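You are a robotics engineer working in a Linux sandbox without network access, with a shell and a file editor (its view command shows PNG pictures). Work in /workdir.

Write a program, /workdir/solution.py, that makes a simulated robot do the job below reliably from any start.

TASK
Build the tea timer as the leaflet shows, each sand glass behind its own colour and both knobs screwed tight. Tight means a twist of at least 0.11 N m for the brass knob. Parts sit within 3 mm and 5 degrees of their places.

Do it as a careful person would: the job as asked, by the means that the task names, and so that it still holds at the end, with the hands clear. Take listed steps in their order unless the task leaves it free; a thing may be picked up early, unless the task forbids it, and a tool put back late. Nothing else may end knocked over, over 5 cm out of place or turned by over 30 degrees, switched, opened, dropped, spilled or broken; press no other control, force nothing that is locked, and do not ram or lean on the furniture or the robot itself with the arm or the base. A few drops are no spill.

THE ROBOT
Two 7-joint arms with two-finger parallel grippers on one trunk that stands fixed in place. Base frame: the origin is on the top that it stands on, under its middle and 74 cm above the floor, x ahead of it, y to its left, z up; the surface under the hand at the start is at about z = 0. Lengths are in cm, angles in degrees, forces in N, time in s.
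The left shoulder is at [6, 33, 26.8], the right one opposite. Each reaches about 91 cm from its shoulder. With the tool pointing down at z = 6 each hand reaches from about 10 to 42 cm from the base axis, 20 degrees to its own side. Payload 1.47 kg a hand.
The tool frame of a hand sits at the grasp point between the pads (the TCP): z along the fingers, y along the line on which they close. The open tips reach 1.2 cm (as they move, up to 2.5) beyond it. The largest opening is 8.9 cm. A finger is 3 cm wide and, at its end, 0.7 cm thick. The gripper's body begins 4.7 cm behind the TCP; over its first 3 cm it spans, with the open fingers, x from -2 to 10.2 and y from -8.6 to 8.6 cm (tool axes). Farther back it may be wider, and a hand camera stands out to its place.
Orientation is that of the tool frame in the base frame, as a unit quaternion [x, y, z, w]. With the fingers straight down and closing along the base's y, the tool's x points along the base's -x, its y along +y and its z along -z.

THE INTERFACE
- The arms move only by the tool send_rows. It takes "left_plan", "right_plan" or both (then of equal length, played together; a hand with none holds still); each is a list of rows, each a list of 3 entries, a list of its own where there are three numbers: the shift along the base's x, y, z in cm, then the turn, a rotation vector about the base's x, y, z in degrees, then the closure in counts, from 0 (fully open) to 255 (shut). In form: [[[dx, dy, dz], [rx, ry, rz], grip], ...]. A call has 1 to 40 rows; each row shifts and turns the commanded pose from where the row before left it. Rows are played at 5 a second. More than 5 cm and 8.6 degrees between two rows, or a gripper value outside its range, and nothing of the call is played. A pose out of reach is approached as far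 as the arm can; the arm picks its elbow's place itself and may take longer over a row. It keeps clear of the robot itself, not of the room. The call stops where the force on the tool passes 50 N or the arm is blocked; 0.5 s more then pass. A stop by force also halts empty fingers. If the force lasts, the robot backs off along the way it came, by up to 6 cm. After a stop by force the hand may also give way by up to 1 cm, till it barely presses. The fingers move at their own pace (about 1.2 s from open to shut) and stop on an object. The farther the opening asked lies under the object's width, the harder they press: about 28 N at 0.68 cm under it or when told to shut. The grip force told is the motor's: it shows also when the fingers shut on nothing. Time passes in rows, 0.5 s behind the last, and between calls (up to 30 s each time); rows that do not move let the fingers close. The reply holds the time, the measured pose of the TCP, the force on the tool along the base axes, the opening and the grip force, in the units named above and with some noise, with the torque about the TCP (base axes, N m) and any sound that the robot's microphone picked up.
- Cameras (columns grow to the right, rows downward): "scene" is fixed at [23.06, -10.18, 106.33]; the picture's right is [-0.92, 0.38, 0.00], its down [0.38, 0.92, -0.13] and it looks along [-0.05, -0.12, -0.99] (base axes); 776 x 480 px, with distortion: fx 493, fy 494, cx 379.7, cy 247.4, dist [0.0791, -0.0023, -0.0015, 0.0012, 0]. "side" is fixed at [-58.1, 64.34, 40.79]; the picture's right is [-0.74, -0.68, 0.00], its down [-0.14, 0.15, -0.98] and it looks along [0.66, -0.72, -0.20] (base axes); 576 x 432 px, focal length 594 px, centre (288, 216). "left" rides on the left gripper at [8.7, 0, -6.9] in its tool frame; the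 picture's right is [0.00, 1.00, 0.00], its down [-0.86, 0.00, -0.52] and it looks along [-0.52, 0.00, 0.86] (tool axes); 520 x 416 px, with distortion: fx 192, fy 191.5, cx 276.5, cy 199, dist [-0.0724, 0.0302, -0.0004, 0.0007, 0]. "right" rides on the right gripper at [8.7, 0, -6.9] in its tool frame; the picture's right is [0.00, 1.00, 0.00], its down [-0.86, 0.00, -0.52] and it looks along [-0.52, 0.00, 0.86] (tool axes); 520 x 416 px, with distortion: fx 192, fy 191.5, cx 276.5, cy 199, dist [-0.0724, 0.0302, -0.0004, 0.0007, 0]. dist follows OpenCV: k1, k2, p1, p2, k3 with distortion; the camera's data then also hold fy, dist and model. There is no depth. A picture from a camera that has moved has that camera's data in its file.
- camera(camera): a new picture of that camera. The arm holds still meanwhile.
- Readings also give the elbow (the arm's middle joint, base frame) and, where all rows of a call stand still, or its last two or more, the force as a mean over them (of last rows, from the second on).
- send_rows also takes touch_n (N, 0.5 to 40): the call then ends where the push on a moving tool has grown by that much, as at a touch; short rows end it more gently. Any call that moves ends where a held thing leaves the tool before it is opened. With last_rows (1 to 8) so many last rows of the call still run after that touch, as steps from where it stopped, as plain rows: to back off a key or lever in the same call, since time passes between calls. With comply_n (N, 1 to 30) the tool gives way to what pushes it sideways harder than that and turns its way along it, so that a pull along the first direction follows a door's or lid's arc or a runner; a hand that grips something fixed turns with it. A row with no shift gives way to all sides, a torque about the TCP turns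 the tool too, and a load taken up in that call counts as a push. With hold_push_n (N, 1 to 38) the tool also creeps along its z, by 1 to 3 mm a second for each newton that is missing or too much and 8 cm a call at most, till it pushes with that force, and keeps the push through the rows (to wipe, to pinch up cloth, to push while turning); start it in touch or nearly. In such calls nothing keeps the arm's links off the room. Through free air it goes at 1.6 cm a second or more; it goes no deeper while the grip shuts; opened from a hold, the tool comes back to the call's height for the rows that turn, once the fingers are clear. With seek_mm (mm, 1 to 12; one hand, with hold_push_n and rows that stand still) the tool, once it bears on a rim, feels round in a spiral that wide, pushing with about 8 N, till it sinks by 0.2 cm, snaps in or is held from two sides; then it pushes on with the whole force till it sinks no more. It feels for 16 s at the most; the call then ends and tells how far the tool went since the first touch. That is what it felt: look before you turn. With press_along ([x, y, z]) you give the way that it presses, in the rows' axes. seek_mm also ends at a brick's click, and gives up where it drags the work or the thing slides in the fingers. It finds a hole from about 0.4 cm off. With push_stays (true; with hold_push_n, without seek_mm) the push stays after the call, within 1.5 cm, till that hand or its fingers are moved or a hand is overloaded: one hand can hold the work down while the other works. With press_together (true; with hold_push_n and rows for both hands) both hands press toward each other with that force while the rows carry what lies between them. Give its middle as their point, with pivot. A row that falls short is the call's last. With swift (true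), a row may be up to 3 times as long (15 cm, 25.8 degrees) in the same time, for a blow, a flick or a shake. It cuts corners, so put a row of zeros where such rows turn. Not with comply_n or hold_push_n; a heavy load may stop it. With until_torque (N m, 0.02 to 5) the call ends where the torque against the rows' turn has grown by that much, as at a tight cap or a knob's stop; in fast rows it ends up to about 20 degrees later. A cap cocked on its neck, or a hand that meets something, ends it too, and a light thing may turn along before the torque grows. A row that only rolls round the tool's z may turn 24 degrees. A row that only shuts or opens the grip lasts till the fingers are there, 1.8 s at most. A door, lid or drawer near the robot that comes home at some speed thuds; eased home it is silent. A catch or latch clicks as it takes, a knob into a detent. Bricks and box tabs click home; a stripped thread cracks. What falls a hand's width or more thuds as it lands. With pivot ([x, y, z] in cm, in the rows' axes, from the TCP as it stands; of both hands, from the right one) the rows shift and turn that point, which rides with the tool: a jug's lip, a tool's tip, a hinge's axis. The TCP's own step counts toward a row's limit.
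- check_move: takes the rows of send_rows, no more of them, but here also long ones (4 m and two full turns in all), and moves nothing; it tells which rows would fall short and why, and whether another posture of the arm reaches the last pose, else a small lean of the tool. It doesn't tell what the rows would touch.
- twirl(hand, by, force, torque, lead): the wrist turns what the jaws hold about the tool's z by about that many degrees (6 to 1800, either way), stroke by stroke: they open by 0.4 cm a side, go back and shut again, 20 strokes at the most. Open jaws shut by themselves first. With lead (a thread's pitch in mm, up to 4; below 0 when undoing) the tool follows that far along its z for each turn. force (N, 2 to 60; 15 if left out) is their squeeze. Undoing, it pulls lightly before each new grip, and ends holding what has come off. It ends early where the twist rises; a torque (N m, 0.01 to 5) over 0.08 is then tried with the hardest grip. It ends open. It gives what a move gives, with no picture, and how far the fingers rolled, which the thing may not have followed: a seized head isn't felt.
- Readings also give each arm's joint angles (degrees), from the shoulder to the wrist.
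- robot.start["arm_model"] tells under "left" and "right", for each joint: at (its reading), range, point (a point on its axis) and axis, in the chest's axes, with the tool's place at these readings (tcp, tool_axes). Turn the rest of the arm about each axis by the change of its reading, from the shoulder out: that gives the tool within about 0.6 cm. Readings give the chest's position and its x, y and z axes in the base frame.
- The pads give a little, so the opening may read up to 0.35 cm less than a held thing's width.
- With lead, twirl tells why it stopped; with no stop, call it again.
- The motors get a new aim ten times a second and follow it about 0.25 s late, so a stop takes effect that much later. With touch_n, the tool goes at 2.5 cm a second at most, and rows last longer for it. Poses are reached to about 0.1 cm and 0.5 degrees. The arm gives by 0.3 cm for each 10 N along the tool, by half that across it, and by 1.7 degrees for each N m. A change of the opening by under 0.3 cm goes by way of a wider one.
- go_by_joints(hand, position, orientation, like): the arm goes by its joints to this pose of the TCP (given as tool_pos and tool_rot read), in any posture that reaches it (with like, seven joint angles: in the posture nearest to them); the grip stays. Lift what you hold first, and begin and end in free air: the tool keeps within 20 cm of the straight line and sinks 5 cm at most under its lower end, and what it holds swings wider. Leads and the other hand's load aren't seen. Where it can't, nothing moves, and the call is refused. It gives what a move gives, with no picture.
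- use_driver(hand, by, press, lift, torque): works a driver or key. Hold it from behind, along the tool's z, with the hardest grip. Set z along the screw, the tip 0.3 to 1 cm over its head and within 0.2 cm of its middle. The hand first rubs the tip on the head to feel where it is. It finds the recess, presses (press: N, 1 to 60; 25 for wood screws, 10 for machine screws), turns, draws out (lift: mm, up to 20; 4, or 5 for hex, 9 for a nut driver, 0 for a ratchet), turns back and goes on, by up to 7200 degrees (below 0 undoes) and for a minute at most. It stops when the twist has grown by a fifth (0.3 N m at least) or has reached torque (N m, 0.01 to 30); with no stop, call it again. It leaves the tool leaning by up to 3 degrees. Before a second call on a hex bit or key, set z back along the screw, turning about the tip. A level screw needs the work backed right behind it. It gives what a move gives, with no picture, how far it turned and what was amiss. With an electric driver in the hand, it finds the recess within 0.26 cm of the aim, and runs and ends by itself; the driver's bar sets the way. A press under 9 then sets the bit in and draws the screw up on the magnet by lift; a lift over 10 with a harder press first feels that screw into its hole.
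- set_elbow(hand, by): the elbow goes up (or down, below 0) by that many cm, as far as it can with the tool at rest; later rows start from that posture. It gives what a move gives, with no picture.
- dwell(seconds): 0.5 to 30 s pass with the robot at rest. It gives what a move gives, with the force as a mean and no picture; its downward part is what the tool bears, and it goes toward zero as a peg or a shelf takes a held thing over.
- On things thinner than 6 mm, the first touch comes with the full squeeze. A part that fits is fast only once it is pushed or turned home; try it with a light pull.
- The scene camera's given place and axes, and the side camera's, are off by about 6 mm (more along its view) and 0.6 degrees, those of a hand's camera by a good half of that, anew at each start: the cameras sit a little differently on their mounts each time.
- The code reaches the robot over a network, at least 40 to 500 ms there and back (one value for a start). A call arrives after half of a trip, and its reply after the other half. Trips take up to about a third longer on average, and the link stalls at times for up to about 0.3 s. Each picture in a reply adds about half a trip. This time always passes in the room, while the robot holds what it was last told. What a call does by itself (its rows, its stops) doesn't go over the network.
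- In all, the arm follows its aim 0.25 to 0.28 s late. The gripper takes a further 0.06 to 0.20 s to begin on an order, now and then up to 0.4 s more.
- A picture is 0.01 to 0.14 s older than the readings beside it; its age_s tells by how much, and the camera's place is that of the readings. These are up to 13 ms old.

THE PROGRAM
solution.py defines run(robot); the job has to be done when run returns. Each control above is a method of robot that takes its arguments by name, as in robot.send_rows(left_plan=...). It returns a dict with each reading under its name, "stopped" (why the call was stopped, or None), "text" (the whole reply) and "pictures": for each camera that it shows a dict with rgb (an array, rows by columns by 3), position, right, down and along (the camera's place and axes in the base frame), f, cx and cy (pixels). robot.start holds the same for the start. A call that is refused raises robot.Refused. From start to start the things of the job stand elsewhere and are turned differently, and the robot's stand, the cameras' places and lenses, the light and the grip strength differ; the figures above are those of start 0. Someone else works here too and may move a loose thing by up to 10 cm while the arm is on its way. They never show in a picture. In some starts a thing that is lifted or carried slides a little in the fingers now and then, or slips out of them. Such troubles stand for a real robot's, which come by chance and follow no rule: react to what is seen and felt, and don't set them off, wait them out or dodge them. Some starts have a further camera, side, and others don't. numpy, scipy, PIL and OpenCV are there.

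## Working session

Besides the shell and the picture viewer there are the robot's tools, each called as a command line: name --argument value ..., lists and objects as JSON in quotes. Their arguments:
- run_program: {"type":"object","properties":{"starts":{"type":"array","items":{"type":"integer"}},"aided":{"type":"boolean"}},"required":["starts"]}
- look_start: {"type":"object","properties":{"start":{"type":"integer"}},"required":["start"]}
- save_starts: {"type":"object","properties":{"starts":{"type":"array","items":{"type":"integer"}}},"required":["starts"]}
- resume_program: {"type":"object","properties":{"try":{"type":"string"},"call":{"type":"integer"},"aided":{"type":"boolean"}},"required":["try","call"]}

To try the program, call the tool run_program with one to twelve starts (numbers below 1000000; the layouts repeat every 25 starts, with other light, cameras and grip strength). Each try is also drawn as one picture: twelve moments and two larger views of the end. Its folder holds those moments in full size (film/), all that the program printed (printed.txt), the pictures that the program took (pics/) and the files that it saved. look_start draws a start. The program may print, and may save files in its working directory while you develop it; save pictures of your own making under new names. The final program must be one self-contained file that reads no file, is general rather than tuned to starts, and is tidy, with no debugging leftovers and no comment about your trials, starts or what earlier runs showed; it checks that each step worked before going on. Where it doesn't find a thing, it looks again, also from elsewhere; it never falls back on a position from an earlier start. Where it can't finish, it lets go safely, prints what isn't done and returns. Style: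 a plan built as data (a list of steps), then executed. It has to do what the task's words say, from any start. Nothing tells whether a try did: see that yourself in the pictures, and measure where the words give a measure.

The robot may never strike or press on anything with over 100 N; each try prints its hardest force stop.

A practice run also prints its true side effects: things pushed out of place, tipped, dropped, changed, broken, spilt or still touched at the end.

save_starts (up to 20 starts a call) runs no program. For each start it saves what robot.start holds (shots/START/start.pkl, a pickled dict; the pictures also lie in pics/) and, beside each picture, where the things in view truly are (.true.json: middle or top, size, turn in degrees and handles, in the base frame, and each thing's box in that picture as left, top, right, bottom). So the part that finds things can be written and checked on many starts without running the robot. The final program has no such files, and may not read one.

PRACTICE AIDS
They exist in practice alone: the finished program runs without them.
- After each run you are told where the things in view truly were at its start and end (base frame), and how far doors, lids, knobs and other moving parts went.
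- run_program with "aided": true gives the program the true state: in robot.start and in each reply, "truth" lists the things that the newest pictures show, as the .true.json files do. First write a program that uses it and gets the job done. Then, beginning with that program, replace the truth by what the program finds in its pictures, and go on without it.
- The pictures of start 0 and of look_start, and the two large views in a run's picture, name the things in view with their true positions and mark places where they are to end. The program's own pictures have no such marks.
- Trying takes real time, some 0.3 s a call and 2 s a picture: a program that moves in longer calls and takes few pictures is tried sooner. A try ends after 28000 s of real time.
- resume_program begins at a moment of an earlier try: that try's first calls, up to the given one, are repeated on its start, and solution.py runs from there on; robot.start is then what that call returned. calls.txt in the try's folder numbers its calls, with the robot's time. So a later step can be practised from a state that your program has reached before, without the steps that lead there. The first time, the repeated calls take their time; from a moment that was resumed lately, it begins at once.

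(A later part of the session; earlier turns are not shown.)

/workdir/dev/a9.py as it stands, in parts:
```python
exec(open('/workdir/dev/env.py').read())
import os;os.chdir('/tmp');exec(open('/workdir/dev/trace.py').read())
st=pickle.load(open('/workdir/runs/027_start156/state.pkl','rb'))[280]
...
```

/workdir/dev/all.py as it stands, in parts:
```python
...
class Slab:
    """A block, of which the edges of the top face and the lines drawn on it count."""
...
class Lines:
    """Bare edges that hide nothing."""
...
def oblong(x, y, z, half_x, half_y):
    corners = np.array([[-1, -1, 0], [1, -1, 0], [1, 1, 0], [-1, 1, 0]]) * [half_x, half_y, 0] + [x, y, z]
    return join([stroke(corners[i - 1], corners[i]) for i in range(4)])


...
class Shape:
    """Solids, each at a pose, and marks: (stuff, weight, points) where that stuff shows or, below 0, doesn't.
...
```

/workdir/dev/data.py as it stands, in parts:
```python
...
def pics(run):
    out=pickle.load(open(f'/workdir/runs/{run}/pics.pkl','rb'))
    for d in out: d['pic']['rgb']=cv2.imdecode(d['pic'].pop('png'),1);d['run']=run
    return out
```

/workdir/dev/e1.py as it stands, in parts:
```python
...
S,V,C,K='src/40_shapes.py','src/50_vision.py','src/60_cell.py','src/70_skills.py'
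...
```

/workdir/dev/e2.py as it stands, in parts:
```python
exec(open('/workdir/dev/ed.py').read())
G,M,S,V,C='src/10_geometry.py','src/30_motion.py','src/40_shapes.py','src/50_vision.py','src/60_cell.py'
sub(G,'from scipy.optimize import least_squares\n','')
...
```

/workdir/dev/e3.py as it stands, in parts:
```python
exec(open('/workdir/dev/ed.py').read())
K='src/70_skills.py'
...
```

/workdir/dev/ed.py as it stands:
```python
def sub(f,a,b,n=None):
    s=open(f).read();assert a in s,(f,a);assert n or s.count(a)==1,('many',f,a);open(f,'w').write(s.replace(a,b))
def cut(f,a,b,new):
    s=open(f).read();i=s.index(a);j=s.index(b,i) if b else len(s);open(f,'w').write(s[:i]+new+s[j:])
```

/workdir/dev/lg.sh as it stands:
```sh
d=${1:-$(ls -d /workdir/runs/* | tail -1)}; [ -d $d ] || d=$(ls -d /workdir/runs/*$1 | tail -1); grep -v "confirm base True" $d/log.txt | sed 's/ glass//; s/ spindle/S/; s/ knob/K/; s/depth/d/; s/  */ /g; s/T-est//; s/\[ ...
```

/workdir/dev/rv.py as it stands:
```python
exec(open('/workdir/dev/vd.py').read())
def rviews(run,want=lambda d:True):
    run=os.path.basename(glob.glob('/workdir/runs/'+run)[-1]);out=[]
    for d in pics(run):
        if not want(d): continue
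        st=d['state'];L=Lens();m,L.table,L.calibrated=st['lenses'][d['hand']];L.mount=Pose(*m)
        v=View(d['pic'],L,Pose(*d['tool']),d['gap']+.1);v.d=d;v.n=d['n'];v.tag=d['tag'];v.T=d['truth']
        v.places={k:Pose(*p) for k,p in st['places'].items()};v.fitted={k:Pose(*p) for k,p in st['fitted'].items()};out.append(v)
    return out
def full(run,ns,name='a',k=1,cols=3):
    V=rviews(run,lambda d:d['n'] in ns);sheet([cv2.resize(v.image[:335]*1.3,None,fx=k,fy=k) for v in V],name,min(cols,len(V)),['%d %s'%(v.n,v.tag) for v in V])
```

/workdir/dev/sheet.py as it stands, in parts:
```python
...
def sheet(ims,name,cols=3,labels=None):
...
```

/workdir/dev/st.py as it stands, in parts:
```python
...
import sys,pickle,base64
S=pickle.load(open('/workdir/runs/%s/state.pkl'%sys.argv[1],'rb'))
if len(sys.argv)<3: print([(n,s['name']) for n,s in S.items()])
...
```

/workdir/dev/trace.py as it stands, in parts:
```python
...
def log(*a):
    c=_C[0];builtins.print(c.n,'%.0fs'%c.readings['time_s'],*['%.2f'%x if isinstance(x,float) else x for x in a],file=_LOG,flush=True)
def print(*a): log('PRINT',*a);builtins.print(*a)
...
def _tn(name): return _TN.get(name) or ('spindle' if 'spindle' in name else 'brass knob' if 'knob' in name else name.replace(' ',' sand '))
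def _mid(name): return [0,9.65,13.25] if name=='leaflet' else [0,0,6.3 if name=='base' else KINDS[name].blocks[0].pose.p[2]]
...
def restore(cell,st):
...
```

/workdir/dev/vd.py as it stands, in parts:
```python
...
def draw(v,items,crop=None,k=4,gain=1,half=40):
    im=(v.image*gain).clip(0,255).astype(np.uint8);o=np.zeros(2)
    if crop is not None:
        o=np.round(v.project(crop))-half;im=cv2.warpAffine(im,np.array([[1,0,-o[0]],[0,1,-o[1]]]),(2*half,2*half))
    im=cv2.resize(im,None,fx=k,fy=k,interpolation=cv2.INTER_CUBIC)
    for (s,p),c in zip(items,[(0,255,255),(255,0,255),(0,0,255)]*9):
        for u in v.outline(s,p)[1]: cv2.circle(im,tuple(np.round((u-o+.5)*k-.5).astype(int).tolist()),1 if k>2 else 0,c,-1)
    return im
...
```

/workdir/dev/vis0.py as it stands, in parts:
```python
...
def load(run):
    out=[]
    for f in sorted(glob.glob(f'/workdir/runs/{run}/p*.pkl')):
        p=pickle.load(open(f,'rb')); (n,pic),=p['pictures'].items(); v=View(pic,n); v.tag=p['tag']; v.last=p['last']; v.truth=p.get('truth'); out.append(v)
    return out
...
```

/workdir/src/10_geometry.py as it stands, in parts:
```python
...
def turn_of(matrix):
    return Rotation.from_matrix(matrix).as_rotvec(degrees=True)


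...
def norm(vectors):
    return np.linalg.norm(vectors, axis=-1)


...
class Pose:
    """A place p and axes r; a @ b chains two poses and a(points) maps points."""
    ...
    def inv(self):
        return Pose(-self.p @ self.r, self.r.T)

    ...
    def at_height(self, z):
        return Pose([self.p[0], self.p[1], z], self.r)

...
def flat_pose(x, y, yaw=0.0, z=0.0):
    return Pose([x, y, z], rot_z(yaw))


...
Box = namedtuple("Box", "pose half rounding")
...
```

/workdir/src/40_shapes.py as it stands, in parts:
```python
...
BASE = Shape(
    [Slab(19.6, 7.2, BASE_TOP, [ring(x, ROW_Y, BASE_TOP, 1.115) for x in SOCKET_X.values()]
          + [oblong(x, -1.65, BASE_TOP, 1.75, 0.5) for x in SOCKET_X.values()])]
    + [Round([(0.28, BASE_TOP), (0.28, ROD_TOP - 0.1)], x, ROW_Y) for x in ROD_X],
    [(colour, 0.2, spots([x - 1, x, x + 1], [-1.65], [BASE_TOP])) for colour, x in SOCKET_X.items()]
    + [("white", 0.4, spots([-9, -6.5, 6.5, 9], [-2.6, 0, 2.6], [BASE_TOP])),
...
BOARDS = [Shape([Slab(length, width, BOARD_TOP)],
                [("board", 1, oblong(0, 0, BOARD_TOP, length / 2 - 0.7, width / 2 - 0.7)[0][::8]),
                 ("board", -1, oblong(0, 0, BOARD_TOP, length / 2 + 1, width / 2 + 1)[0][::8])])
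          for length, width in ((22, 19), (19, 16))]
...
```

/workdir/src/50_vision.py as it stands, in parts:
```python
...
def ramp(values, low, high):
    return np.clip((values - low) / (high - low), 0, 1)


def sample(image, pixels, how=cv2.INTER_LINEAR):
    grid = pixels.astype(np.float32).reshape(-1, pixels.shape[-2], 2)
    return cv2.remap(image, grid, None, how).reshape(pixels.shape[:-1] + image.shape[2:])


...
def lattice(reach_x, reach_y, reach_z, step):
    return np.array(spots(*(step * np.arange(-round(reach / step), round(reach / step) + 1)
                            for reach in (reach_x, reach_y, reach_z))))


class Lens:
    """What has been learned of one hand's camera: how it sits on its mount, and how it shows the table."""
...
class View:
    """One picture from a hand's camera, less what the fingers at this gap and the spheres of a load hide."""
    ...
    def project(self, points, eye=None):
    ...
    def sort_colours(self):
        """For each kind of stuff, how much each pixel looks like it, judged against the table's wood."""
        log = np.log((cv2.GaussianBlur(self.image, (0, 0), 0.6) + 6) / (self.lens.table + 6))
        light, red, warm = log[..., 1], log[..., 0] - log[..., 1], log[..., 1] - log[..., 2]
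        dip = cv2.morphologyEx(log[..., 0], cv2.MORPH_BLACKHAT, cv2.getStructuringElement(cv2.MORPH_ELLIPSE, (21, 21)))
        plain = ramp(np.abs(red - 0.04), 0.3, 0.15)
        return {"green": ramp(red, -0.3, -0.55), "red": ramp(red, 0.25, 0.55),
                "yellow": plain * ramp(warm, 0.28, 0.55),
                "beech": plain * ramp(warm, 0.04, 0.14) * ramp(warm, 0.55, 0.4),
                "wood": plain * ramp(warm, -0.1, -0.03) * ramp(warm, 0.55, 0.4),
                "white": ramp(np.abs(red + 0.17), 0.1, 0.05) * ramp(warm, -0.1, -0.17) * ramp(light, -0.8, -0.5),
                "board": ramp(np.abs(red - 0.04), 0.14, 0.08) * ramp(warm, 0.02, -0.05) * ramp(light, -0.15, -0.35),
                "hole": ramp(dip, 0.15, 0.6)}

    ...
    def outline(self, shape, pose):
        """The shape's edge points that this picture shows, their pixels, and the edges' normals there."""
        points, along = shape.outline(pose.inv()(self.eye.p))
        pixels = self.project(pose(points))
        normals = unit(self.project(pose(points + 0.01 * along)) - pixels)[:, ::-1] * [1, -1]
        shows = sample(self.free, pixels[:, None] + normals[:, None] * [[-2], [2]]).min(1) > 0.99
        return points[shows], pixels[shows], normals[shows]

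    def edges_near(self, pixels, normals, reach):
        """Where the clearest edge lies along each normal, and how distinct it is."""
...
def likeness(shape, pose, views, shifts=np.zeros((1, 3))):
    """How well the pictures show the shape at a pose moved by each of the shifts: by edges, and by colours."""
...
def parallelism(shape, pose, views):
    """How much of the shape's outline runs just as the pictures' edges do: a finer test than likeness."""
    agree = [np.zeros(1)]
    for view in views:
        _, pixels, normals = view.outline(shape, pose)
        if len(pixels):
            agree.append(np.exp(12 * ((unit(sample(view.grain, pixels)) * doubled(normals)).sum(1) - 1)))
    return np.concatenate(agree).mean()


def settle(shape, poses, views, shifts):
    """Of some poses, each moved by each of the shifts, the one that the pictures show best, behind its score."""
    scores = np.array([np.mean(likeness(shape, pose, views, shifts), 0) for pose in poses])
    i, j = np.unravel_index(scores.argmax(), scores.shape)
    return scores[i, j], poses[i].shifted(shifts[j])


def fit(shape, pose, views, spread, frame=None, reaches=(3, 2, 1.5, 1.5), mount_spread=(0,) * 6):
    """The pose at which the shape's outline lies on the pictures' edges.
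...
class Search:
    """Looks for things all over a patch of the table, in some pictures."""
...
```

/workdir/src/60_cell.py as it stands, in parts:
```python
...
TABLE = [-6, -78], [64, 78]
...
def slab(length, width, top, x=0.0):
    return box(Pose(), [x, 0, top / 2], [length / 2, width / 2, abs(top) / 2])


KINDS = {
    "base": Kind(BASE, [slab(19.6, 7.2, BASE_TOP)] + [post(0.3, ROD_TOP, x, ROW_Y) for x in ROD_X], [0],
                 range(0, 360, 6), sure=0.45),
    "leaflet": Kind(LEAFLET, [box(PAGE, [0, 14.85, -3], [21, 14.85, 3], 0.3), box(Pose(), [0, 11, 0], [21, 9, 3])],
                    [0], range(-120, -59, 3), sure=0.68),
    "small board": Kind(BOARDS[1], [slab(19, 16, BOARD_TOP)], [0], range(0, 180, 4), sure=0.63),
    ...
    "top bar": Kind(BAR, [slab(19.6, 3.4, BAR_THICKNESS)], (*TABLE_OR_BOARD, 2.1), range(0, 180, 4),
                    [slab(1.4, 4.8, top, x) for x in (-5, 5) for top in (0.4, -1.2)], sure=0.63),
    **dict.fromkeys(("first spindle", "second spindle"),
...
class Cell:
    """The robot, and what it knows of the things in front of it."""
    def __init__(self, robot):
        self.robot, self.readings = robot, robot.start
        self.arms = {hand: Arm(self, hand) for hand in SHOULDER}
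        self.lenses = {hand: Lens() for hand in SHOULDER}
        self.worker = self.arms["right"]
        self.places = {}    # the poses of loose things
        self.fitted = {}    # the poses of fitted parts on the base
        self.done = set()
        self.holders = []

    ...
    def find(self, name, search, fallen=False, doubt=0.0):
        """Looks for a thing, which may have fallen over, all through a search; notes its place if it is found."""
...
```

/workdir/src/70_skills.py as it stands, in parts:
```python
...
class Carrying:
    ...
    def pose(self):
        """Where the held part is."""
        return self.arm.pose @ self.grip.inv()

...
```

```bash
cd /workdir && grep -A14 EXC runs/031_start196/log.txt | cut -c1-160; sh dev/lg.sh 031_start177 150 | sed -n '12,34p'
```

```text
523 888s EXC ion.py", line 920, in fit
    outlines = [(view, *view.outline(shape, apply(values))) for view in views]
                        ~~~~~~~~~~~~^^^^^^^^^^^^^^^^^^^^^^
  File "solution.py", line 842, in outline
    shows = sample(self.free, pixels[:, None] + normals[:, None] * [[-2], [2]]).min(1) > 0.99
            ~~~~~~^^^^^^^^^^^^^^^^^^^^^^^^^^^^^^^^^^^^^^^^^^^^^^^^^^^^^^^^^^^^^
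  File "solution.py", line 729, in sample
    return cv2.remap(image, grid, None, how).reshape(pixels.shape[:-1] + image.shape[2:])
           ~~~~~~~~~^^^^^^^^^^^^^^^^^^^^^^^^
cv2.error: OpenCV(4.12.0) /io/opencv/modules/imgproc/src/imgwarp.cpp:1703: error: (-215:Assertion failed) !_map1.empty() in function 'remap'


523 888s end
121 224s green seated .02 [0. .5 .5]  [-.05 -.01 -.07] tilt 0
127 231s green check [.64 1.] [-0. -.01 -.03]  [0. -.04 -.05] tilt 0
127 231s ===== red left lean 15 [.63 0. 9.72] .24 [-33. -36. -5. 136. -12. 92. -36.] cpu 7
136 248s confirm red True [.67 .92] d [.29 -.25] .0  [-.04 .07 -.05] tilt 0
148 266s red in hand .84 .85 [-.06 -.01 .06] [.01 .45 .01]  [-.03 .05 -.01] tilt 0
151 270s red in hand .72 .74 [-.02 -.02 .05] [-0. -0. .01]  [.02 -.02 -.04] tilt 0
153 274s red tap [0. 0.] d .67 at [.03 -.02]  [-.02 -.01 .02] tilt 0
154 276s red seated -.02 [.4 -1. .3]  [-.02 0. -.03] tilt 0
160 282s red check [.55 1.] [-.01 0. -0.]  [-.06 .08 -.05] tilt 0
160 282s ===== yellow left lean 15 [.63 0. 9.72] .37 [-63. -45. 1. 143. -14. 86. -76.] cpu 7
169 301s confirm yellow False [-.23 .21] d [0. 0.] .0  [1.04 -1.49 .85] tilt 0
169 301s TROUBLE the yellow isn't where it should be
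184 319s find yellow True [.48 .8] [12.25 55.16 0.] .00  [-.05 -.06 .85] tilt 0
208 349s inspect yellow [12.26 55.15 5.15] .00 .00  [-.06 -.05 .85] tilt 0
208 349s truth [([12.2, 55.1, 6.0], 0)]
208 349s ===== yellow left lean 0 [0. 0. 9.8] 2.86 [-10. -26. -45. 122. 162. -78. -18.] cpu 7
219 371s confirm yellow True [.74 1.] d [.36 .26] .0  [-.42 -.31 .85] tilt 0
231 389s yellow in hand .55 .59 [.18 -0. .45] [.01 -1.19 0.]  [.01 .45 .93] tilt 0
234 393s yellow in hand .15 .23 [.02 -.01 .29] [-.01 0. -0.]  [.01 .4 .91] tilt 0
236 398s yellow tap [0. 0.] d .71 at [-.01 -.01]  [.06 .45 .86] tilt 0
237 399s yellow seated -.12 [-.9 -.2 .2]  [.07 .44 .87] tilt 0
243 405s yellow check [.26 .52] [-.03 -0. 1.11]  [-.41 -.97 .05] tilt 14
255 421s green check [.63 .92] [.02 -.01 .06]  [.07 .05 -.05] tilt 0
```

```bash
cd /workdir && sh dev/lg.sh 031_start193 130 | grep -A60 "= top bar" | grep -v "truth\|inspect\|find" | head -62; cat > dev/b7.py <<'E'
exec(open('/workdir/dev/rv.py').read())
ims=[]
for run,lo,hi,c in (('031_start193',430,462,[20.5,-16.2,1.9]),('031_start188',425,447,[18.1,-42.5,1.9])):
    V=rviews(run,lambda d:lo<d['n']<hi)
    for v in V:
        H=[Box(Pose(*p),h,r) for p,h,r in v.d['state']['holders']]
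        items=[(Shape([Lines([oblong(0,0,b.half[2],*b.half[:2])])]),b.pose) for b in H if norm(b.pose.p-c)<6 and b.half[0]>0]
        ims.append(draw(v,items,np.array(c),3,1.8,60))
sheet(ims,'a',4)
E
python dev/b7.py
```

```text
231 321s ===== top bar right lean 25 [1.04 0. 2.05] 1.90 [96. -37. -33. 131. -27. 106. -19.] cpu 1
241 333s confirm top bar True [.8 .97] d [.04 .17] .2  [-.05 -.1 0.] tilt 0
255 349s top bar in hand .78 .78 [.01 .01 .06] [0. .28 -0.]  [-.03 -.06 -.07] tilt 0
258 353s top bar in hand .78 .78 [.02 .01 .06] [-0. .26 0.]  [.01 -.1 -.03] tilt 0
260 356s top bar tap [0. 0.] d .07 at [-.04 .02]  [-.04 -.01 -.03] tilt 0
262 359s top bar tap [.04 0.] d .09 at [-.01 .03]  [-.04 -.03 -.01] tilt 0
264 363s top bar tap [.08 -.04] d .07 at [0. .01]  [.04 -.04 -.03] tilt 0
266 366s top bar tap [.12 0.] d .17 at [.05 -.06]  [-.04 -.07 -.03] tilt 1
271 373s top bar caught [-5.46 .27]  [-.03 -.04 0.] tilt 0
272 375s top bar seated .81 [0. -.7 1.]  [-.04 -.07 -.06] tilt 0
276 379s top bar seated .81 [.6 -.7 -.3]  [-.07 -.07 -.06] tilt 0
280 383s top bar seated .81 [.7 .2 -.1]  [-.05 -.09 -.06] tilt 0
284 388s top bar seated .82 [-.7 .7 .5]  [.05 .01 .03] tilt 0
288 393s top bar seated .42 [-.3 -.6 .6]  [.03 -.09 .02] tilt 3
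292 397s top bar seated .44 [-.5 -.8 1.3]  [-.07 -.05 0.] tilt 3
296 402s top bar seated .44 [.7 .7 1.4]  [-.06 -.08 0.] tilt 3
300 406s top bar seated .44 [-.4 -.2 .5]  [-.05 -.07 0.] tilt 3
304 410s top bar seated .44 [.3 .2 1.2]  [-.06 -.1 0.] tilt 3
308 415s top bar seated .43 [-.6 -.6 .7]  [-.06 -.08 .01] tilt 3
312 419s top bar seated .44 [-.1 .3 1.]  [-.05 -.11 0.] tilt 3
316 424s top bar seated .43 [.5 -.4 1.]  [-.05 -.08 .01] tilt 3
319 427s top bar seated .43 [-.2 .5 -.3]  [-.07 -.08 .01] tilt 3
323 432s top bar seated .43 [-.4 1. .3]  [-.05 -.09 .01] tilt 3
327 436s top bar seated .42 [.2 .4 1.4]  [-.05 -.09 .02] tilt 3
331 441s top bar seated .43 [.4 .2 1.5]  [-.09 -.1 .01] tilt 3
334 444s TROUBLE the top bar doesn't go all the way down
345 453s top bar in hand .50 .78 [.07 .01 .07] [0. 2.79 -.11]  [.02 -.07 -.02] tilt 2
348 456s top bar in hand .81 .81 [.01 -0. .01] [-0. -.02 -0.]  [-.04 -.16 -.08] tilt 0
350 460s top bar tap [0. 0.] d .05 at [.05 -.06]  [-.04 -.15 -.05] tilt 0
352 463s top bar tap [-.04 0.] d -.08 at [-.07 .02]  [-.04 -.15 -.08] tilt 0
354 467s top bar tap [.04 .04] d .68 at [.03 -.01]  [.01 -.14 -.12] tilt 0
359 474s top bar caught [-1.97 4.75]  [.02 -.09 -.11] tilt 0
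360 475s top bar seated .92 [1. .6 .3]  [.01 -.11 -.07] tilt 0
364 480s top bar seated .90 [-.7 -.4 0.]  [0. -.1 -.05] tilt 0
368 484s top bar seated .91 [-.5 -.2 1.3]  [.03 -.13 -.05] tilt 0
372 489s top bar seated .92 [-.6 -.1 .6]  [-.02 -.16 -.06] tilt 0
376 493s top bar seated .90 [.8 -.1 -.5]  [.01 -.15 -.04] tilt 0
380 498s top bar seated .90 [.3 .1 .9]  [-.02 -.15 -.04] tilt 0
384 502s top bar seated .92 [-.2 .2 -.4]  [.01 -.14 -.07] tilt 0
388 506s top bar seated .90 [.1 0. 0.]  [0. -.15 -.05] tilt 0
392 511s top bar seated .89 [-.5 0. -1.]  [-.03 -.13 -.04] tilt 0
396 516s top bar seated .11 [-1.5 .1 -.2]  [-.06 -.12 -.05] tilt 0
402 521s top bar check [.76 .52] [-.01 0. .02]  [-.06 -.04 .05] tilt 0
402 521s ===== firstK right lean 0 [0. 0. 2.65] 3.75 [44. -41. -3. 140. -2. 81. 42.] cpu 4
412 536s confirm firstK False [.01 0.] d [0. 0.] .0  [-6.35 -1.06 .05] tilt 0
412 536s TROUBLE the firstK isn't where it should be
451 579s ===== firstK right lean 0 [0. 0. 2.65] 7.67 [16. -51. 22. 142. 17. 87. 134.] cpu 4
461 596s confirm firstK True [.72 .96] d [-.02 .07] .0  [-.02 -.08 .05] tilt 0
463 600s TROUBLE the firstK isn't where it should be
502 643s ===== firstK right lean 15 [-.63 0. 2.95] 6.06 [67. -37. -4. 136. -12. 92. 139.] cpu 6
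512 663s confirm firstK True [.87 1.] d [.02 .07] .0  [-.02 -.04 .05] tilt 0
514 667s TROUBLE the firstK isn't where it should be
```

View /workdir/pics/a.png

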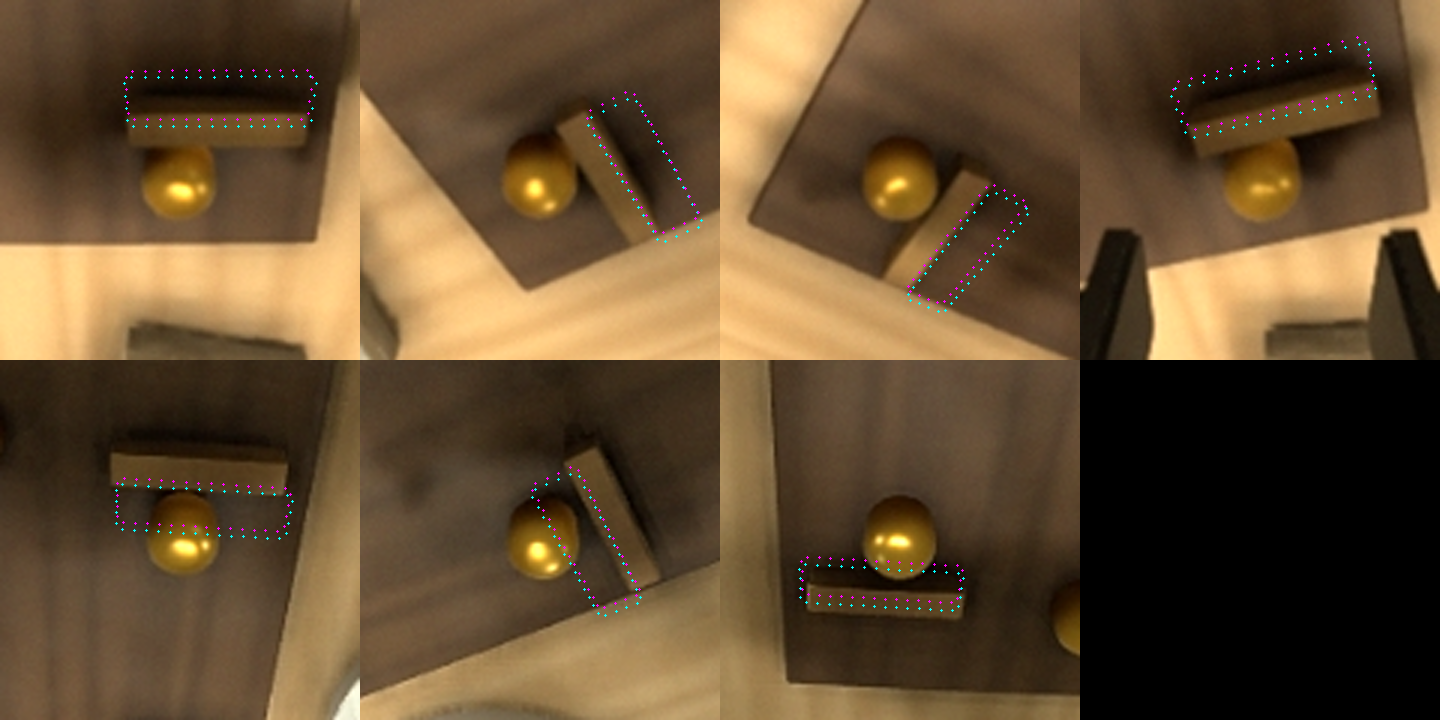

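```bash
cd /workdir && cat > dev/b7.py <<'E'
exec(open('/workdir/dev/rv.py').read())
for run,lo,hi,c in (('031_start193',430,462,[20.5,-16.2,1.9]),('031_start188',425,447,[18.1,-42.5,1.9])):
    V=rviews(run,lambda d:lo<d['n']<hi);bar=rviews(run,lambda d:60<d['n']<120)[-1].places['top bar']
    at=min([bar@Pose([x,0,-1.2]) for x in (-6,6)],key=lambda p:norm(p.p-c));res=[]
    for w in (.7,.8,.9,1):
        for l in (4.4,4.5,4.6,4.7):
            s=Shape([Slab(w,l,1.2)]);p=fit(s,at,V,[.5,.5,.5,0,0,2]);r=[]
            for v in V:
                _,px,n=v.outline(s,p);e,d=v.edges_near(px,n,2);r+=list(np.minimum(norm(e-px),1))
            res.append((np.mean(r).round(2),w,l,bar.inv()(p.p)))
    print(sorted(res,key=lambda r:r[0])[:2])
V=rviews('031_start177',lambda d:d['n']<88)
print([(v.n,v.d['hand'][0],v.tool.p.round()) for v in V])
for VV in (V[:7],V):
  for s,p in Search(VV,*TABLE).find(BOARDS[1],Pose(),range(0,180,4))[:4]: print('%.2f'%s,p.p,p.yaw,np.ravel(likeness(BOARDS[1],p,VV)))
B=flat_pose(15.3,49.4,-94)
for v in V: print(v.n,np.ravel(likeness(BOARDS[1],B,[v])),end=' ')
sheet([draw(v,[(BOARDS[1],B)],None,.65,1.3)[:220] for v in V],'a',4,[v.n for v in V])
E
python dev/b7.py
```

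```text
[(np.float64(0.22), 1, 4.5, array([ 6.08, -0.17, -1.25])), (np.float64(0.22), 1, 4.6, array([ 6.08, -0.12, -1.25]))]
[(np.float64(0.25), 1, 4.5, array([-5.91, -0.01, -1.28])), (np.float64(0.25), 1, 4.6, array([-5.91, -0.06, -1.27]))]
[(9, 'r', array([ 30., -32.,  32.])), (16, 'r', array([ 30., -20.,  32.])), (19, 'r', array([30., -7., 32.])), (22, 'r', array([30., 10., 32.])), (30, 'r', array([27., 17., 19.])), (34, 'r', array([27., 17., 19.])), (45, 'l', array([30., 32., 32.])), (50, 'l', array([30., 20., 32.])), (53, 'l', array([30.,  7., 32.])), (56, 'l', array([ 30., -10.,  32.])), (62, 'l', array([26., 18., 19.])), (66, 'l', array([26., 18., 19.])), (71, 'l', array([26., 18., 19.])), (79, 'r', array([21.,  3., 30.])), (82, 'r', array([21.,  4., 30.])), (86, 'r', array([21., -4., 30.]))]
0.45 [16.05  1.65  0.  ] 0.0 [0.46 0.43]
0.37 [18.6   0.15  0.  ] 89.6 [0.41 0.34]
0.35 [19.95 -2.7   0.  ] 89.6 [0.38 0.34]
0.45 [17.7 -0.   0. ] 89.2 [0.49 0.41]
0.50 [16.05  1.5   0.  ] 0.0 [0.5 0.5]
0.43 [17.7 -0.   0. ] 90.4 [0.39 0.47]
0.36 [19.35 -0.    0.  ] 93.2 [0.33 0.4 ]
0.33 [20.7   1.65  0.  ] 2.4 [0.3  0.36]
9 [0. 0.] 16 [0.63 0.2 ] 19 [0.78 0.17] 22 [0.78 0.4 ] 30 [0. 0.] 34 [0.87 0.37] 45 [0.59 0.41] 50 [0.33 0.25] 53 [0.2  0.08] 56 [ 0.03 -0.05] 62 [0.6  0.08] 66 [0. 0.] 71 [0.55 0.11] 79 [0. 0.] 82 [0. 0.] 86 [0.77 0.34] 
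```

View /workdir/pics/a.png

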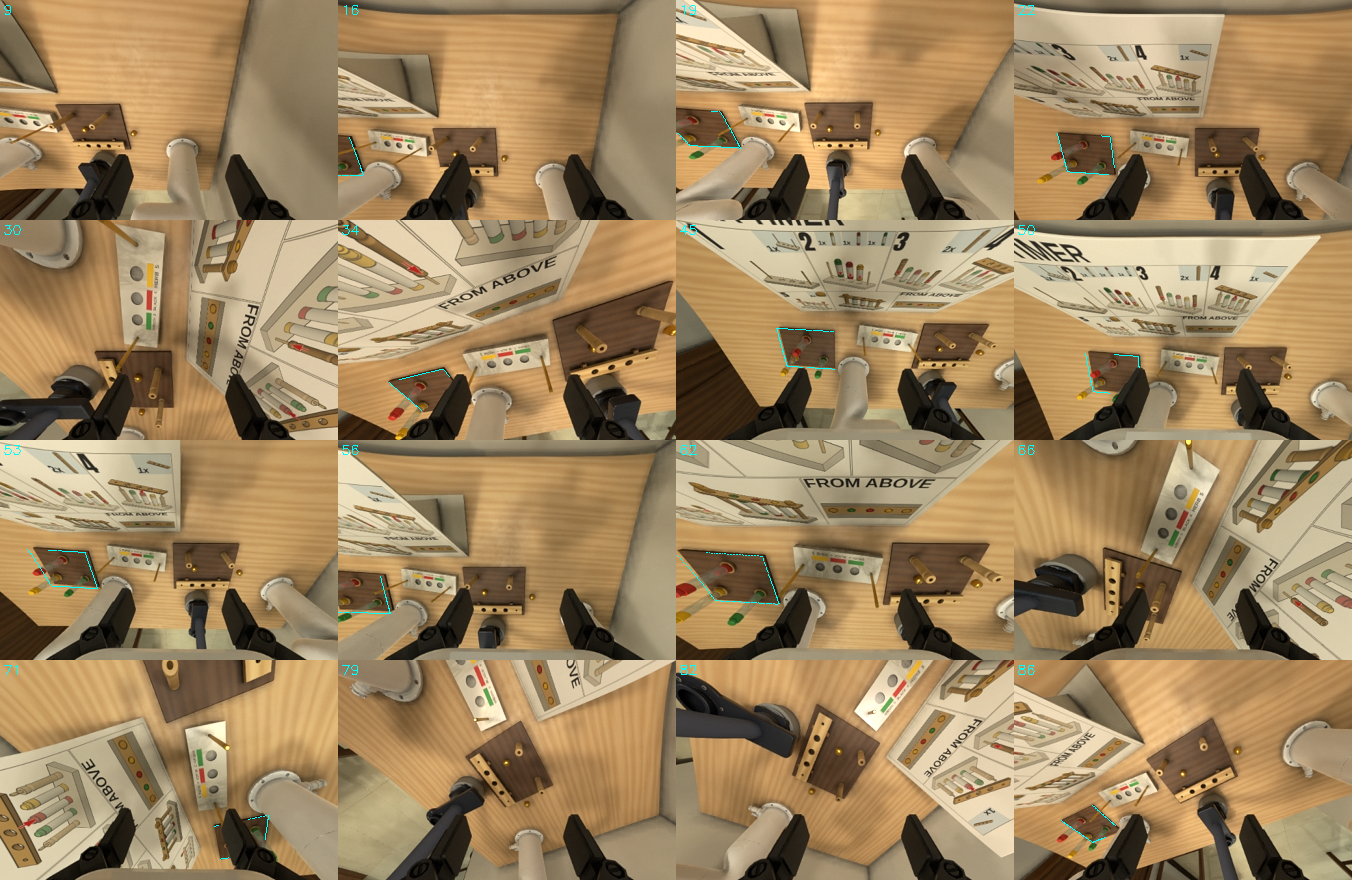

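```bash
cd /workdir && cat > dev/b7.py <<'E'
exec(open('/workdir/dev/rv.py').read())
for run in sorted(glob.glob('/workdir/runs/0[23][179]*/pics.pkl')):
    run=run.split('/')[-2]
    if run<'027': continue
    V=rviews(run,lambda d:d['n']<34 and d['hand']=='right' and abs(d['tool'][0][2]-32)<1);out=run[-3:]
    for nm in ('sand glass board','spindle board'):
        T=[t for v in V for t in v.T if t['name']==nm][0];P=flat_pose(*T['centre'][:2],T['yaw'])(oblong(0,0,.9,8.5,7)[0]);L=[]
        for v in V:
            px=v.project(P);lg=np.log((sample(v.image,px)+6)/(v.lens.table+6));L+=list(lg[sample(v.free,px)>.99])
        L=np.array(L);out+=' %s'%np.percentile(np.c_[L[:,1],L[:,0]-L[:,1],L[:,1]-L[:,2]],[50,80],axis=0).ravel()
    print(out)
E
python dev/b7.py
```

```text
150 [-0.73  0.05 -0.08 -0.63  0.08 -0.03] [-0.74  0.05 -0.03 -0.09  0.09  0.07]
151 [-0.64  0.05 -0.07 -0.54  0.08 -0.02] [-0.74  0.07  0.01 -0.16  0.1   0.09]
152 [-0.76  0.09  0.01 -0.55  0.11  0.05] [-0.56  0.03 -0.06 -0.04  0.05  0.06]
155 [-0.67  0.03 -0.09 -0.58  0.06 -0.05] [-0.78  0.05  0.01 -0.19  0.09  0.1 ]
156 [-0.67  0.06 -0.06 -0.58  0.1  -0.  ] [-0.79  0.08 -0.02 -0.36  0.11  0.08]
157 [-0.68  0.07 -0.04 -0.58  0.1   0.  ] [-0.69  0.04 -0.04 -0.12  0.08  0.06]
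158 [-0.73  0.05 -0.09 -0.65  0.08 -0.03] [-0.82  0.07 -0.03 -0.21  0.09  0.08]
161 [-0.62  0.07 -0.05 -0.52  0.1   0.01] [-0.62  0.03 -0.02 -0.07  0.08  0.07]
162 [-0.75  0.06 -0.05 -0.65  0.09  0.01] [-0.61  0.02 -0.04 -0.11  0.06  0.07]
163 [-0.68  0.05 -0.04 -0.54  0.1   0.02] [-0.74  0.07  0.02 -0.29  0.1   0.11]
152 [-0.76  0.09  0.01 -0.53  0.11  0.04] [-0.56  0.04 -0.07 -0.04  0.06  0.06]
165 [-0.65  0.03 -0.09 -0.55  0.07 -0.03] [-0.7   0.04 -0.04 -0.14  0.07  0.06]
166 [-0.69  0.06 -0.04 -0.58  0.09  0.05] [-0.57  0.05  0.03 -0.1   0.1   0.11]
167 [-0.68  0.05 -0.08 -0.59  0.09 -0.02] [-0.75  0.06 -0.04 -0.12  0.1   0.07]
168 [-0.59  0.05 -0.   -0.33  0.09  0.04] [-0.59  0.03 -0.01 -0.04  0.08  0.09]
177 [-0.75  0.09 -0.   -0.65  0.1   0.03] [-0.55  0.03 -0.07 -0.05  0.05  0.07]
188 [-0.54  0.05 -0.06 -0.45  0.09 -0.02] [-0.57  0.05 -0.01 -0.03  0.08  0.08]
190 [-0.75  0.04 -0.08 -0.65  0.07 -0.03] [-0.81  0.06 -0.02 -0.29  0.09  0.09]
191 [-0.67  0.04 -0.06 -0.59  0.08 -0.01] [-0.66  0.05  0.04 -0.13  0.08  0.12]
192 [-0.71  0.05 -0.06 -0.64  0.08 -0.02] [-0.79  0.05  0.   -0.23  0.09  0.1 ]
193 [-0.73  0.08 -0.03 -0.61  0.1   0.02] [-0.67  0.04 -0.02 -0.18  0.09  0.08]
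194 [-0.8   0.08 -0.02 -0.68  0.12  0.04] [-0.64  0.04 -0.01 -0.17  0.09  0.1 ]
196 [-0.8   0.05 -0.07 -0.68  0.08 -0.02] [-0.85  0.06 -0.04 -0.25  0.08  0.05]
198 [-0.65  0.06 -0.05 -0.58  0.09  0.01] [-0.73  0.07  0.04 -0.25  0.1   0.12]
199 [-0.71  0.07 -0.07 -0.64  0.11  0.  ] [-0.63  0.03 -0.03 -0.08  0.08  0.06]
```

```bash
cd /workdir && python - <<'E'
exec(open('dev/ed.py').read())
f='src/50_vision.py'
sub(f,'"board": ramp(np.abs(red - 0.04), 0.14, 0.08) * ramp(warm, 0.02, -0.05) * ramp(light, -0.15, -0.35),','"board": ramp(np.abs(red - 0.06), 0.14, 0.08) * ramp(warm, 0.25, 0.12) * ramp(light, -0.25, -0.45),')
sub(f,'''    grid = pixels.astype(np.float32).reshape(-1, pixels.shape[-2], 2)
    return cv2.remap(image, grid, None, how).reshape(pixels.shape[:-1] + image.shape[2:])
''','''    size = pixels.shape[:-1] + image.shape[2:]
    if not pixels.size:
        return np.zeros(size)
    return cv2.remap(image, pixels.astype(np.float32).reshape(-1, pixels.shape[-2], 2), None, how).reshape(size)
''')
sub(f,'''        if len(pixels):
            agree.append(''','''        agree.append(''')
sub('src/60_cell.py',"[slab(1.4, 4.8, top, x) for x in (-5, 5) for top in (0.4, -1.2)]","[slab(1, 4.6, -1.2, x) for x in (-6, 6)]")
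E
cat > dev/b8.py <<'E'
exec(open('/workdir/dev/rv.py').read())
import builtins;os.chdir('/tmp');exec(open('/workdir/dev/trace.py').read());print=builtins.print
for run in sorted(glob.glob('/workdir/runs/%s/pics.pkl'%sys.argv[1])):
    run=run.split('/')[-2];S=pickle.load(open('/workdir/runs/%s/state.pkl'%run,'rb'))
    if not S: continue
    n0=min(S);st=S[n0]
    V=rviews(run,lambda d:d['n']<=min(n0,44) and d['hand']=='right')
    class R: start=dict(st['readings'],truth=list({(t['name'],round(t['centre'][1])):t for v in V for t in v.T}.values()))
    cell=Cell(R);restore(cell,st);cell.holders=[]
    for v in V: v.lens=cell.lenses['right']
    cell.places={k:cell.places[k] for k in ['base']};se=Search(V,*TABLE);out=run[-3:]
    for name in list(KINDS)[1:]:
        r=cell.find(name,se)
        if not r: out+=' %s:NONE'%name;continue
        p=cell.places[name];k=KINDS[name];s=np.mean(likeness(k.shape,p,V))
        T=[t for t in cell.T if t['name']==_tn(name)];e=min((p(_mid(name))-t['centre'] for t in T),key=norm)
        if 'board' in name: e[2]=0
        alt=max([settle(k.shape,[p.at_height(l)],V,lattice(1.5,1.5,0,.15))[0] for l in k.levels if abs(l-p.p[2])>.1],default=0)
        out+=' %s%.0f'%(name[0]+name.split()[-1][0].upper(),100*s)+('/%.0f'%(100*(s-alt)) if alt else '')+(str(e.round(1)) if norm(e)>.6 else '')
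    print(out)
E
python dev/b8.py '031*' > /tmp/o1 & python dev/b8.py '02[79]*' > /tmp/o2; wait; cat /tmp/o1 /tmp/o2
```

```text
177 lL77 sB79 lB69 gG71/4 rG75/4 yG69/-0 tB83/29 fS78/39 sS70/28 fK77/10 sK66/-2[-12.4  68.4  -1. ]
188 lL90 sB81 lB77 gG82/14 rG74/10 yG72/21 tB88/30 fS78/24 sS65/14 fK84/27 sK78/9
190 lL93 sB81 lB63 gG81/20 rG77/19 yG75/21 tB83/25 fS84/33 sS79/10 fK91/21 sK73/21
191 lL96 sB83 lB82 gG79/17 rG80/14 yG74/17 tB87/30 fS86/24 sS76/11 fK94/14 sK83/13
192 lL97 sB86 lB75 gG74/22 rG76/17 yG71/15 tB86/28 fS84/36 sS76/28 fK87/24 sK78/8
193 lL89 sB80 lB76 gG78/22 rG76/16 yG72/20 tB88/33 fS74/29 sS68/15 fK85/29 sK80/29
194 lL99 sB77 lB82 gG81/20 rG76/18 yG76/25 tB90/36 fS73/21 sS68/14 fK83/32 sK80/29
196 lL98 sB78 lB66 gG78/19 rG76/16 yG73/14 tB80/27 fS82/32 sS74/19 fK85/25 sK82/23
198 lL86 sB83 lB73 gG76/18 rG75/14 yG68/19 tB83/29 fS79/31 sS79/7 fK85/27 sK80/-1
199 lL92 sB82 lB85 gG79/14 rG77/14 yG77/10 tB88/38 fS78/18 sS75/25 fK85/3 sK82/27
150 lL98 sB84 lB77 gG81/19 rG78/18 yG74/17 tB87/36 fS85/17 sS75/16 fK81/19 sK78/9
151 lL95 sB84 lB69 gG76/18 rG76/18 yG70/15 tB84/29 fS78/28 sS76/13 fK86/25 sK79/4
155 lL93 sB85 lB76 gG77/18 rG79/20 yG71/14 tB83/29 fS84/33 sS71/8 fK85/25 sK80/10
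156 lL86 sB83 lB77 gG80/17 rG78/14 yG74/16 tB85/33 fS83/31 sS71/23 fK80/17 sK78/18
157 lL91 sB76 lB82 gG84/17 rG78/18 yG78/21 tB90/31 fS73/20 sS72/13 fK82/27 sK82/25
158 lL95 sB82 lB70 gG81/19 rG79/17 yG73/14 tB85/32 fS83/30 sS73/17 fK83/20 sK79/23
161 lL97 sB74 lB77 gG82/17 rG76/15 yG75/22 tB89/35 fS79/30 sS70/16 fK81/27 sK82/28
162 lL100 sB86 lB82 gG79/15 rG78/20 yG74/16 tB88/39 fS81/31 sS72/18 fK83/29 sK81/29
163 lL89 sB83 lB72 gG79/14 rG73/9 yG71/22 tB86/29 fS76/26 sS65/15 fK84/28 sK79/6
152 leaflet:NONE sB74[-0.2 -0.6  0. ] lB67 gG63/-2 rG72/2 yG65/-1 tB77/25 fS69/30 sS54/16 fK72/13 sK51/-14[-12.3  67.5  -1. ]
165 lL93 sB81 lB66 gG81/20 rG77/18 yG76/22 tB81/26 fS84/35 sS79/8 fK92/18 sK71/19
166 lL96 sB84 lB80 gG79/19 rG78/15 yG75/20 tB88/32 fS86/20 sS75/11 fK93/11 sK81/8
167 lL98 sB87 lB76 gG77/19 rG79/17 yG74/9 tB90/30 fS85/35 sS76/28 fK87/24 sK80/6
168 lL88 sB81 lB77 gG71/19 rG74/15 yG72/20 tB86/33 fS70/26 sS64/14 fK85/29 sK80/27
```

```bash
cd /workdir && cat > dev/b9.py <<'E'
exec(open('/workdir/dev/rv.py').read())
for run in ['029_start152','031_start177','027_start152','025_start127','031_start193','031_start194']:
  A=rviews(run,lambda d:d['n']<130)
  for h in ('right','left'):
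    V=[v for v in A if v.d['hand']==h]
    if not V: continue
    m,t,c=A[-1].d['state']['lenses'][h];L=Lens();L.mount,L.table=Pose(*m),t
    g=View(V[0].picture,Lens(),V[0].tool).lens.mount
    print(run,h,c,'mount',L.mount.p-g.p,turn_of(L.mount.r@g.r.T),[(round(v.tool.yaw)) for v in V if abs(v.tool.p[2]-19)<.3])
    T=[t for v in A for t in v.T if t['name']=='timer base'][0];B=A[-1].places['base'];out=''
    for v in V[:7]:
        v.lens=L;p=settle(BASE,[B],[v],lattice(.9,.9,0,.1))[1];p=fit(BASE,p,[v],[1,1,0,0,0,3]);out+=' %s'%(p.p[:2]-T['centre'][:2])
    print('   ',out)
E
python dev/b9.py
```

```text
029_start152 right True mount [ 0.64 -0.17 -0.41] [ 0.13 -0.29  0.04] [90, -20]
     [-0.19  0.28] [-0.1   0.22] [-0.1   0.15] [-0.07  0.04] [-0.01 -0.01] [ 0.   -0.01] [-0.05  0.01]
029_start152 left True mount [0.53 0.1  0.06] [-0.14 -0.39  0.04] [0, 110, -110]
     [-0.05  0.  ] [-0.06  0.03] [0.01 0.1 ] [0.02 0.1 ] [0.02 0.01] [0.02 0.04] [0.03 0.03]
031_start177 right True mount [ 0.15  0.13 -0.02] [ 0.1  -0.17 -0.03] [90, -20]
     [0.1  0.33] [0.02 0.32] [-0.01  0.23] [-0.07  0.12] [0.01 0.03] [0.02 0.04] [0.07 0.04]
031_start177 left True mount [ 0.32  0.29 -0.91] [ 0.57 -0.07 -0.43] [0, 110, -110, 7]
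     [ 0.   -0.09] [-0.12 -0.04] [-0.08  0.03] [-0.29  0.09] [-0.04 -0.04] [-0.04 -0.02] [-0.03 -0.03]
027_start152 right True mount [ 0.62 -0.18 -0.4 ] [ 0.08 -0.29  0.06] [90, -20]
     [-0.16  0.2 ] [-0.13  0.21] [-0.01  0.08] [-0.08  0.05] [-0.01 -0.01] [-0. -0.] [-0.06  0.22]
027_start152 left False mount [0.5  0.11 0.04] [-0.   -0.    0.04] []
     [0.22 0.16] [0.22 0.15] [0.27 0.22] [0.26 0.24]
025_start127 right False mount [-0.15 -0.17  0.19] [-0.    0.    0.05] []
     [0.2  0.17] [0.2  0.23] [0.21 0.07] [0.13 0.13] [0.13 0.25] [0.11 0.2 ] [0.3  0.03]
025_start127 left False mount [-0.29 -0.   -0.13] [ 0.   -0.   -0.03] []
     [0.22 0.1 ] [0.19 0.18] [0.22 0.14] [0.22 0.28]
031_start193 right True mount [ 0.42 -0.06  0.02] [-0.03 -0.5  -0.18] [-60, 50, -170]
     [-0.11  0.1 ] [-0.07  0.12] [-0.12  0.04] [-0.17 -0.09] [-0.05  0.02] [-0.05 -0.01] [-0.07  0.  ]
031_start193 left True mount [ 0.06 -0.01 -0.29] [-0.11  0.08  0.16] [-30, 80, -140, -118]
     [-0.03 -0.02] [-0.04  0.  ] [-0.02  0.01] [ 0.02 -0.08] [-0.09 -0.07] [-0.1  -0.05] [-0.09 -0.05]
031_start194 right True mount [-0.07  0.14  0.58] [-0.33 -0.54  0.19] [-60, 50, -170]
     [-0.04  0.02] [-0.12  0.1 ] [-0.08 -0.01] [-0.22 -0.04] [-0.01 -0.02] [-0.03 -0.02] [-0.03 -0.01]
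031_start194 left True mount [-0.2  -0.16 -0.03] [-0.34 -0.34  0.15] [-90, 20, 160, -134]
     [-0.2  -0.27] [-0.21 -0.12] [-0.14 -0.02] [-0.11  0.06] [-0.07 -0.12] [-0.01 -0.02] [-0.04 -0.02]
```

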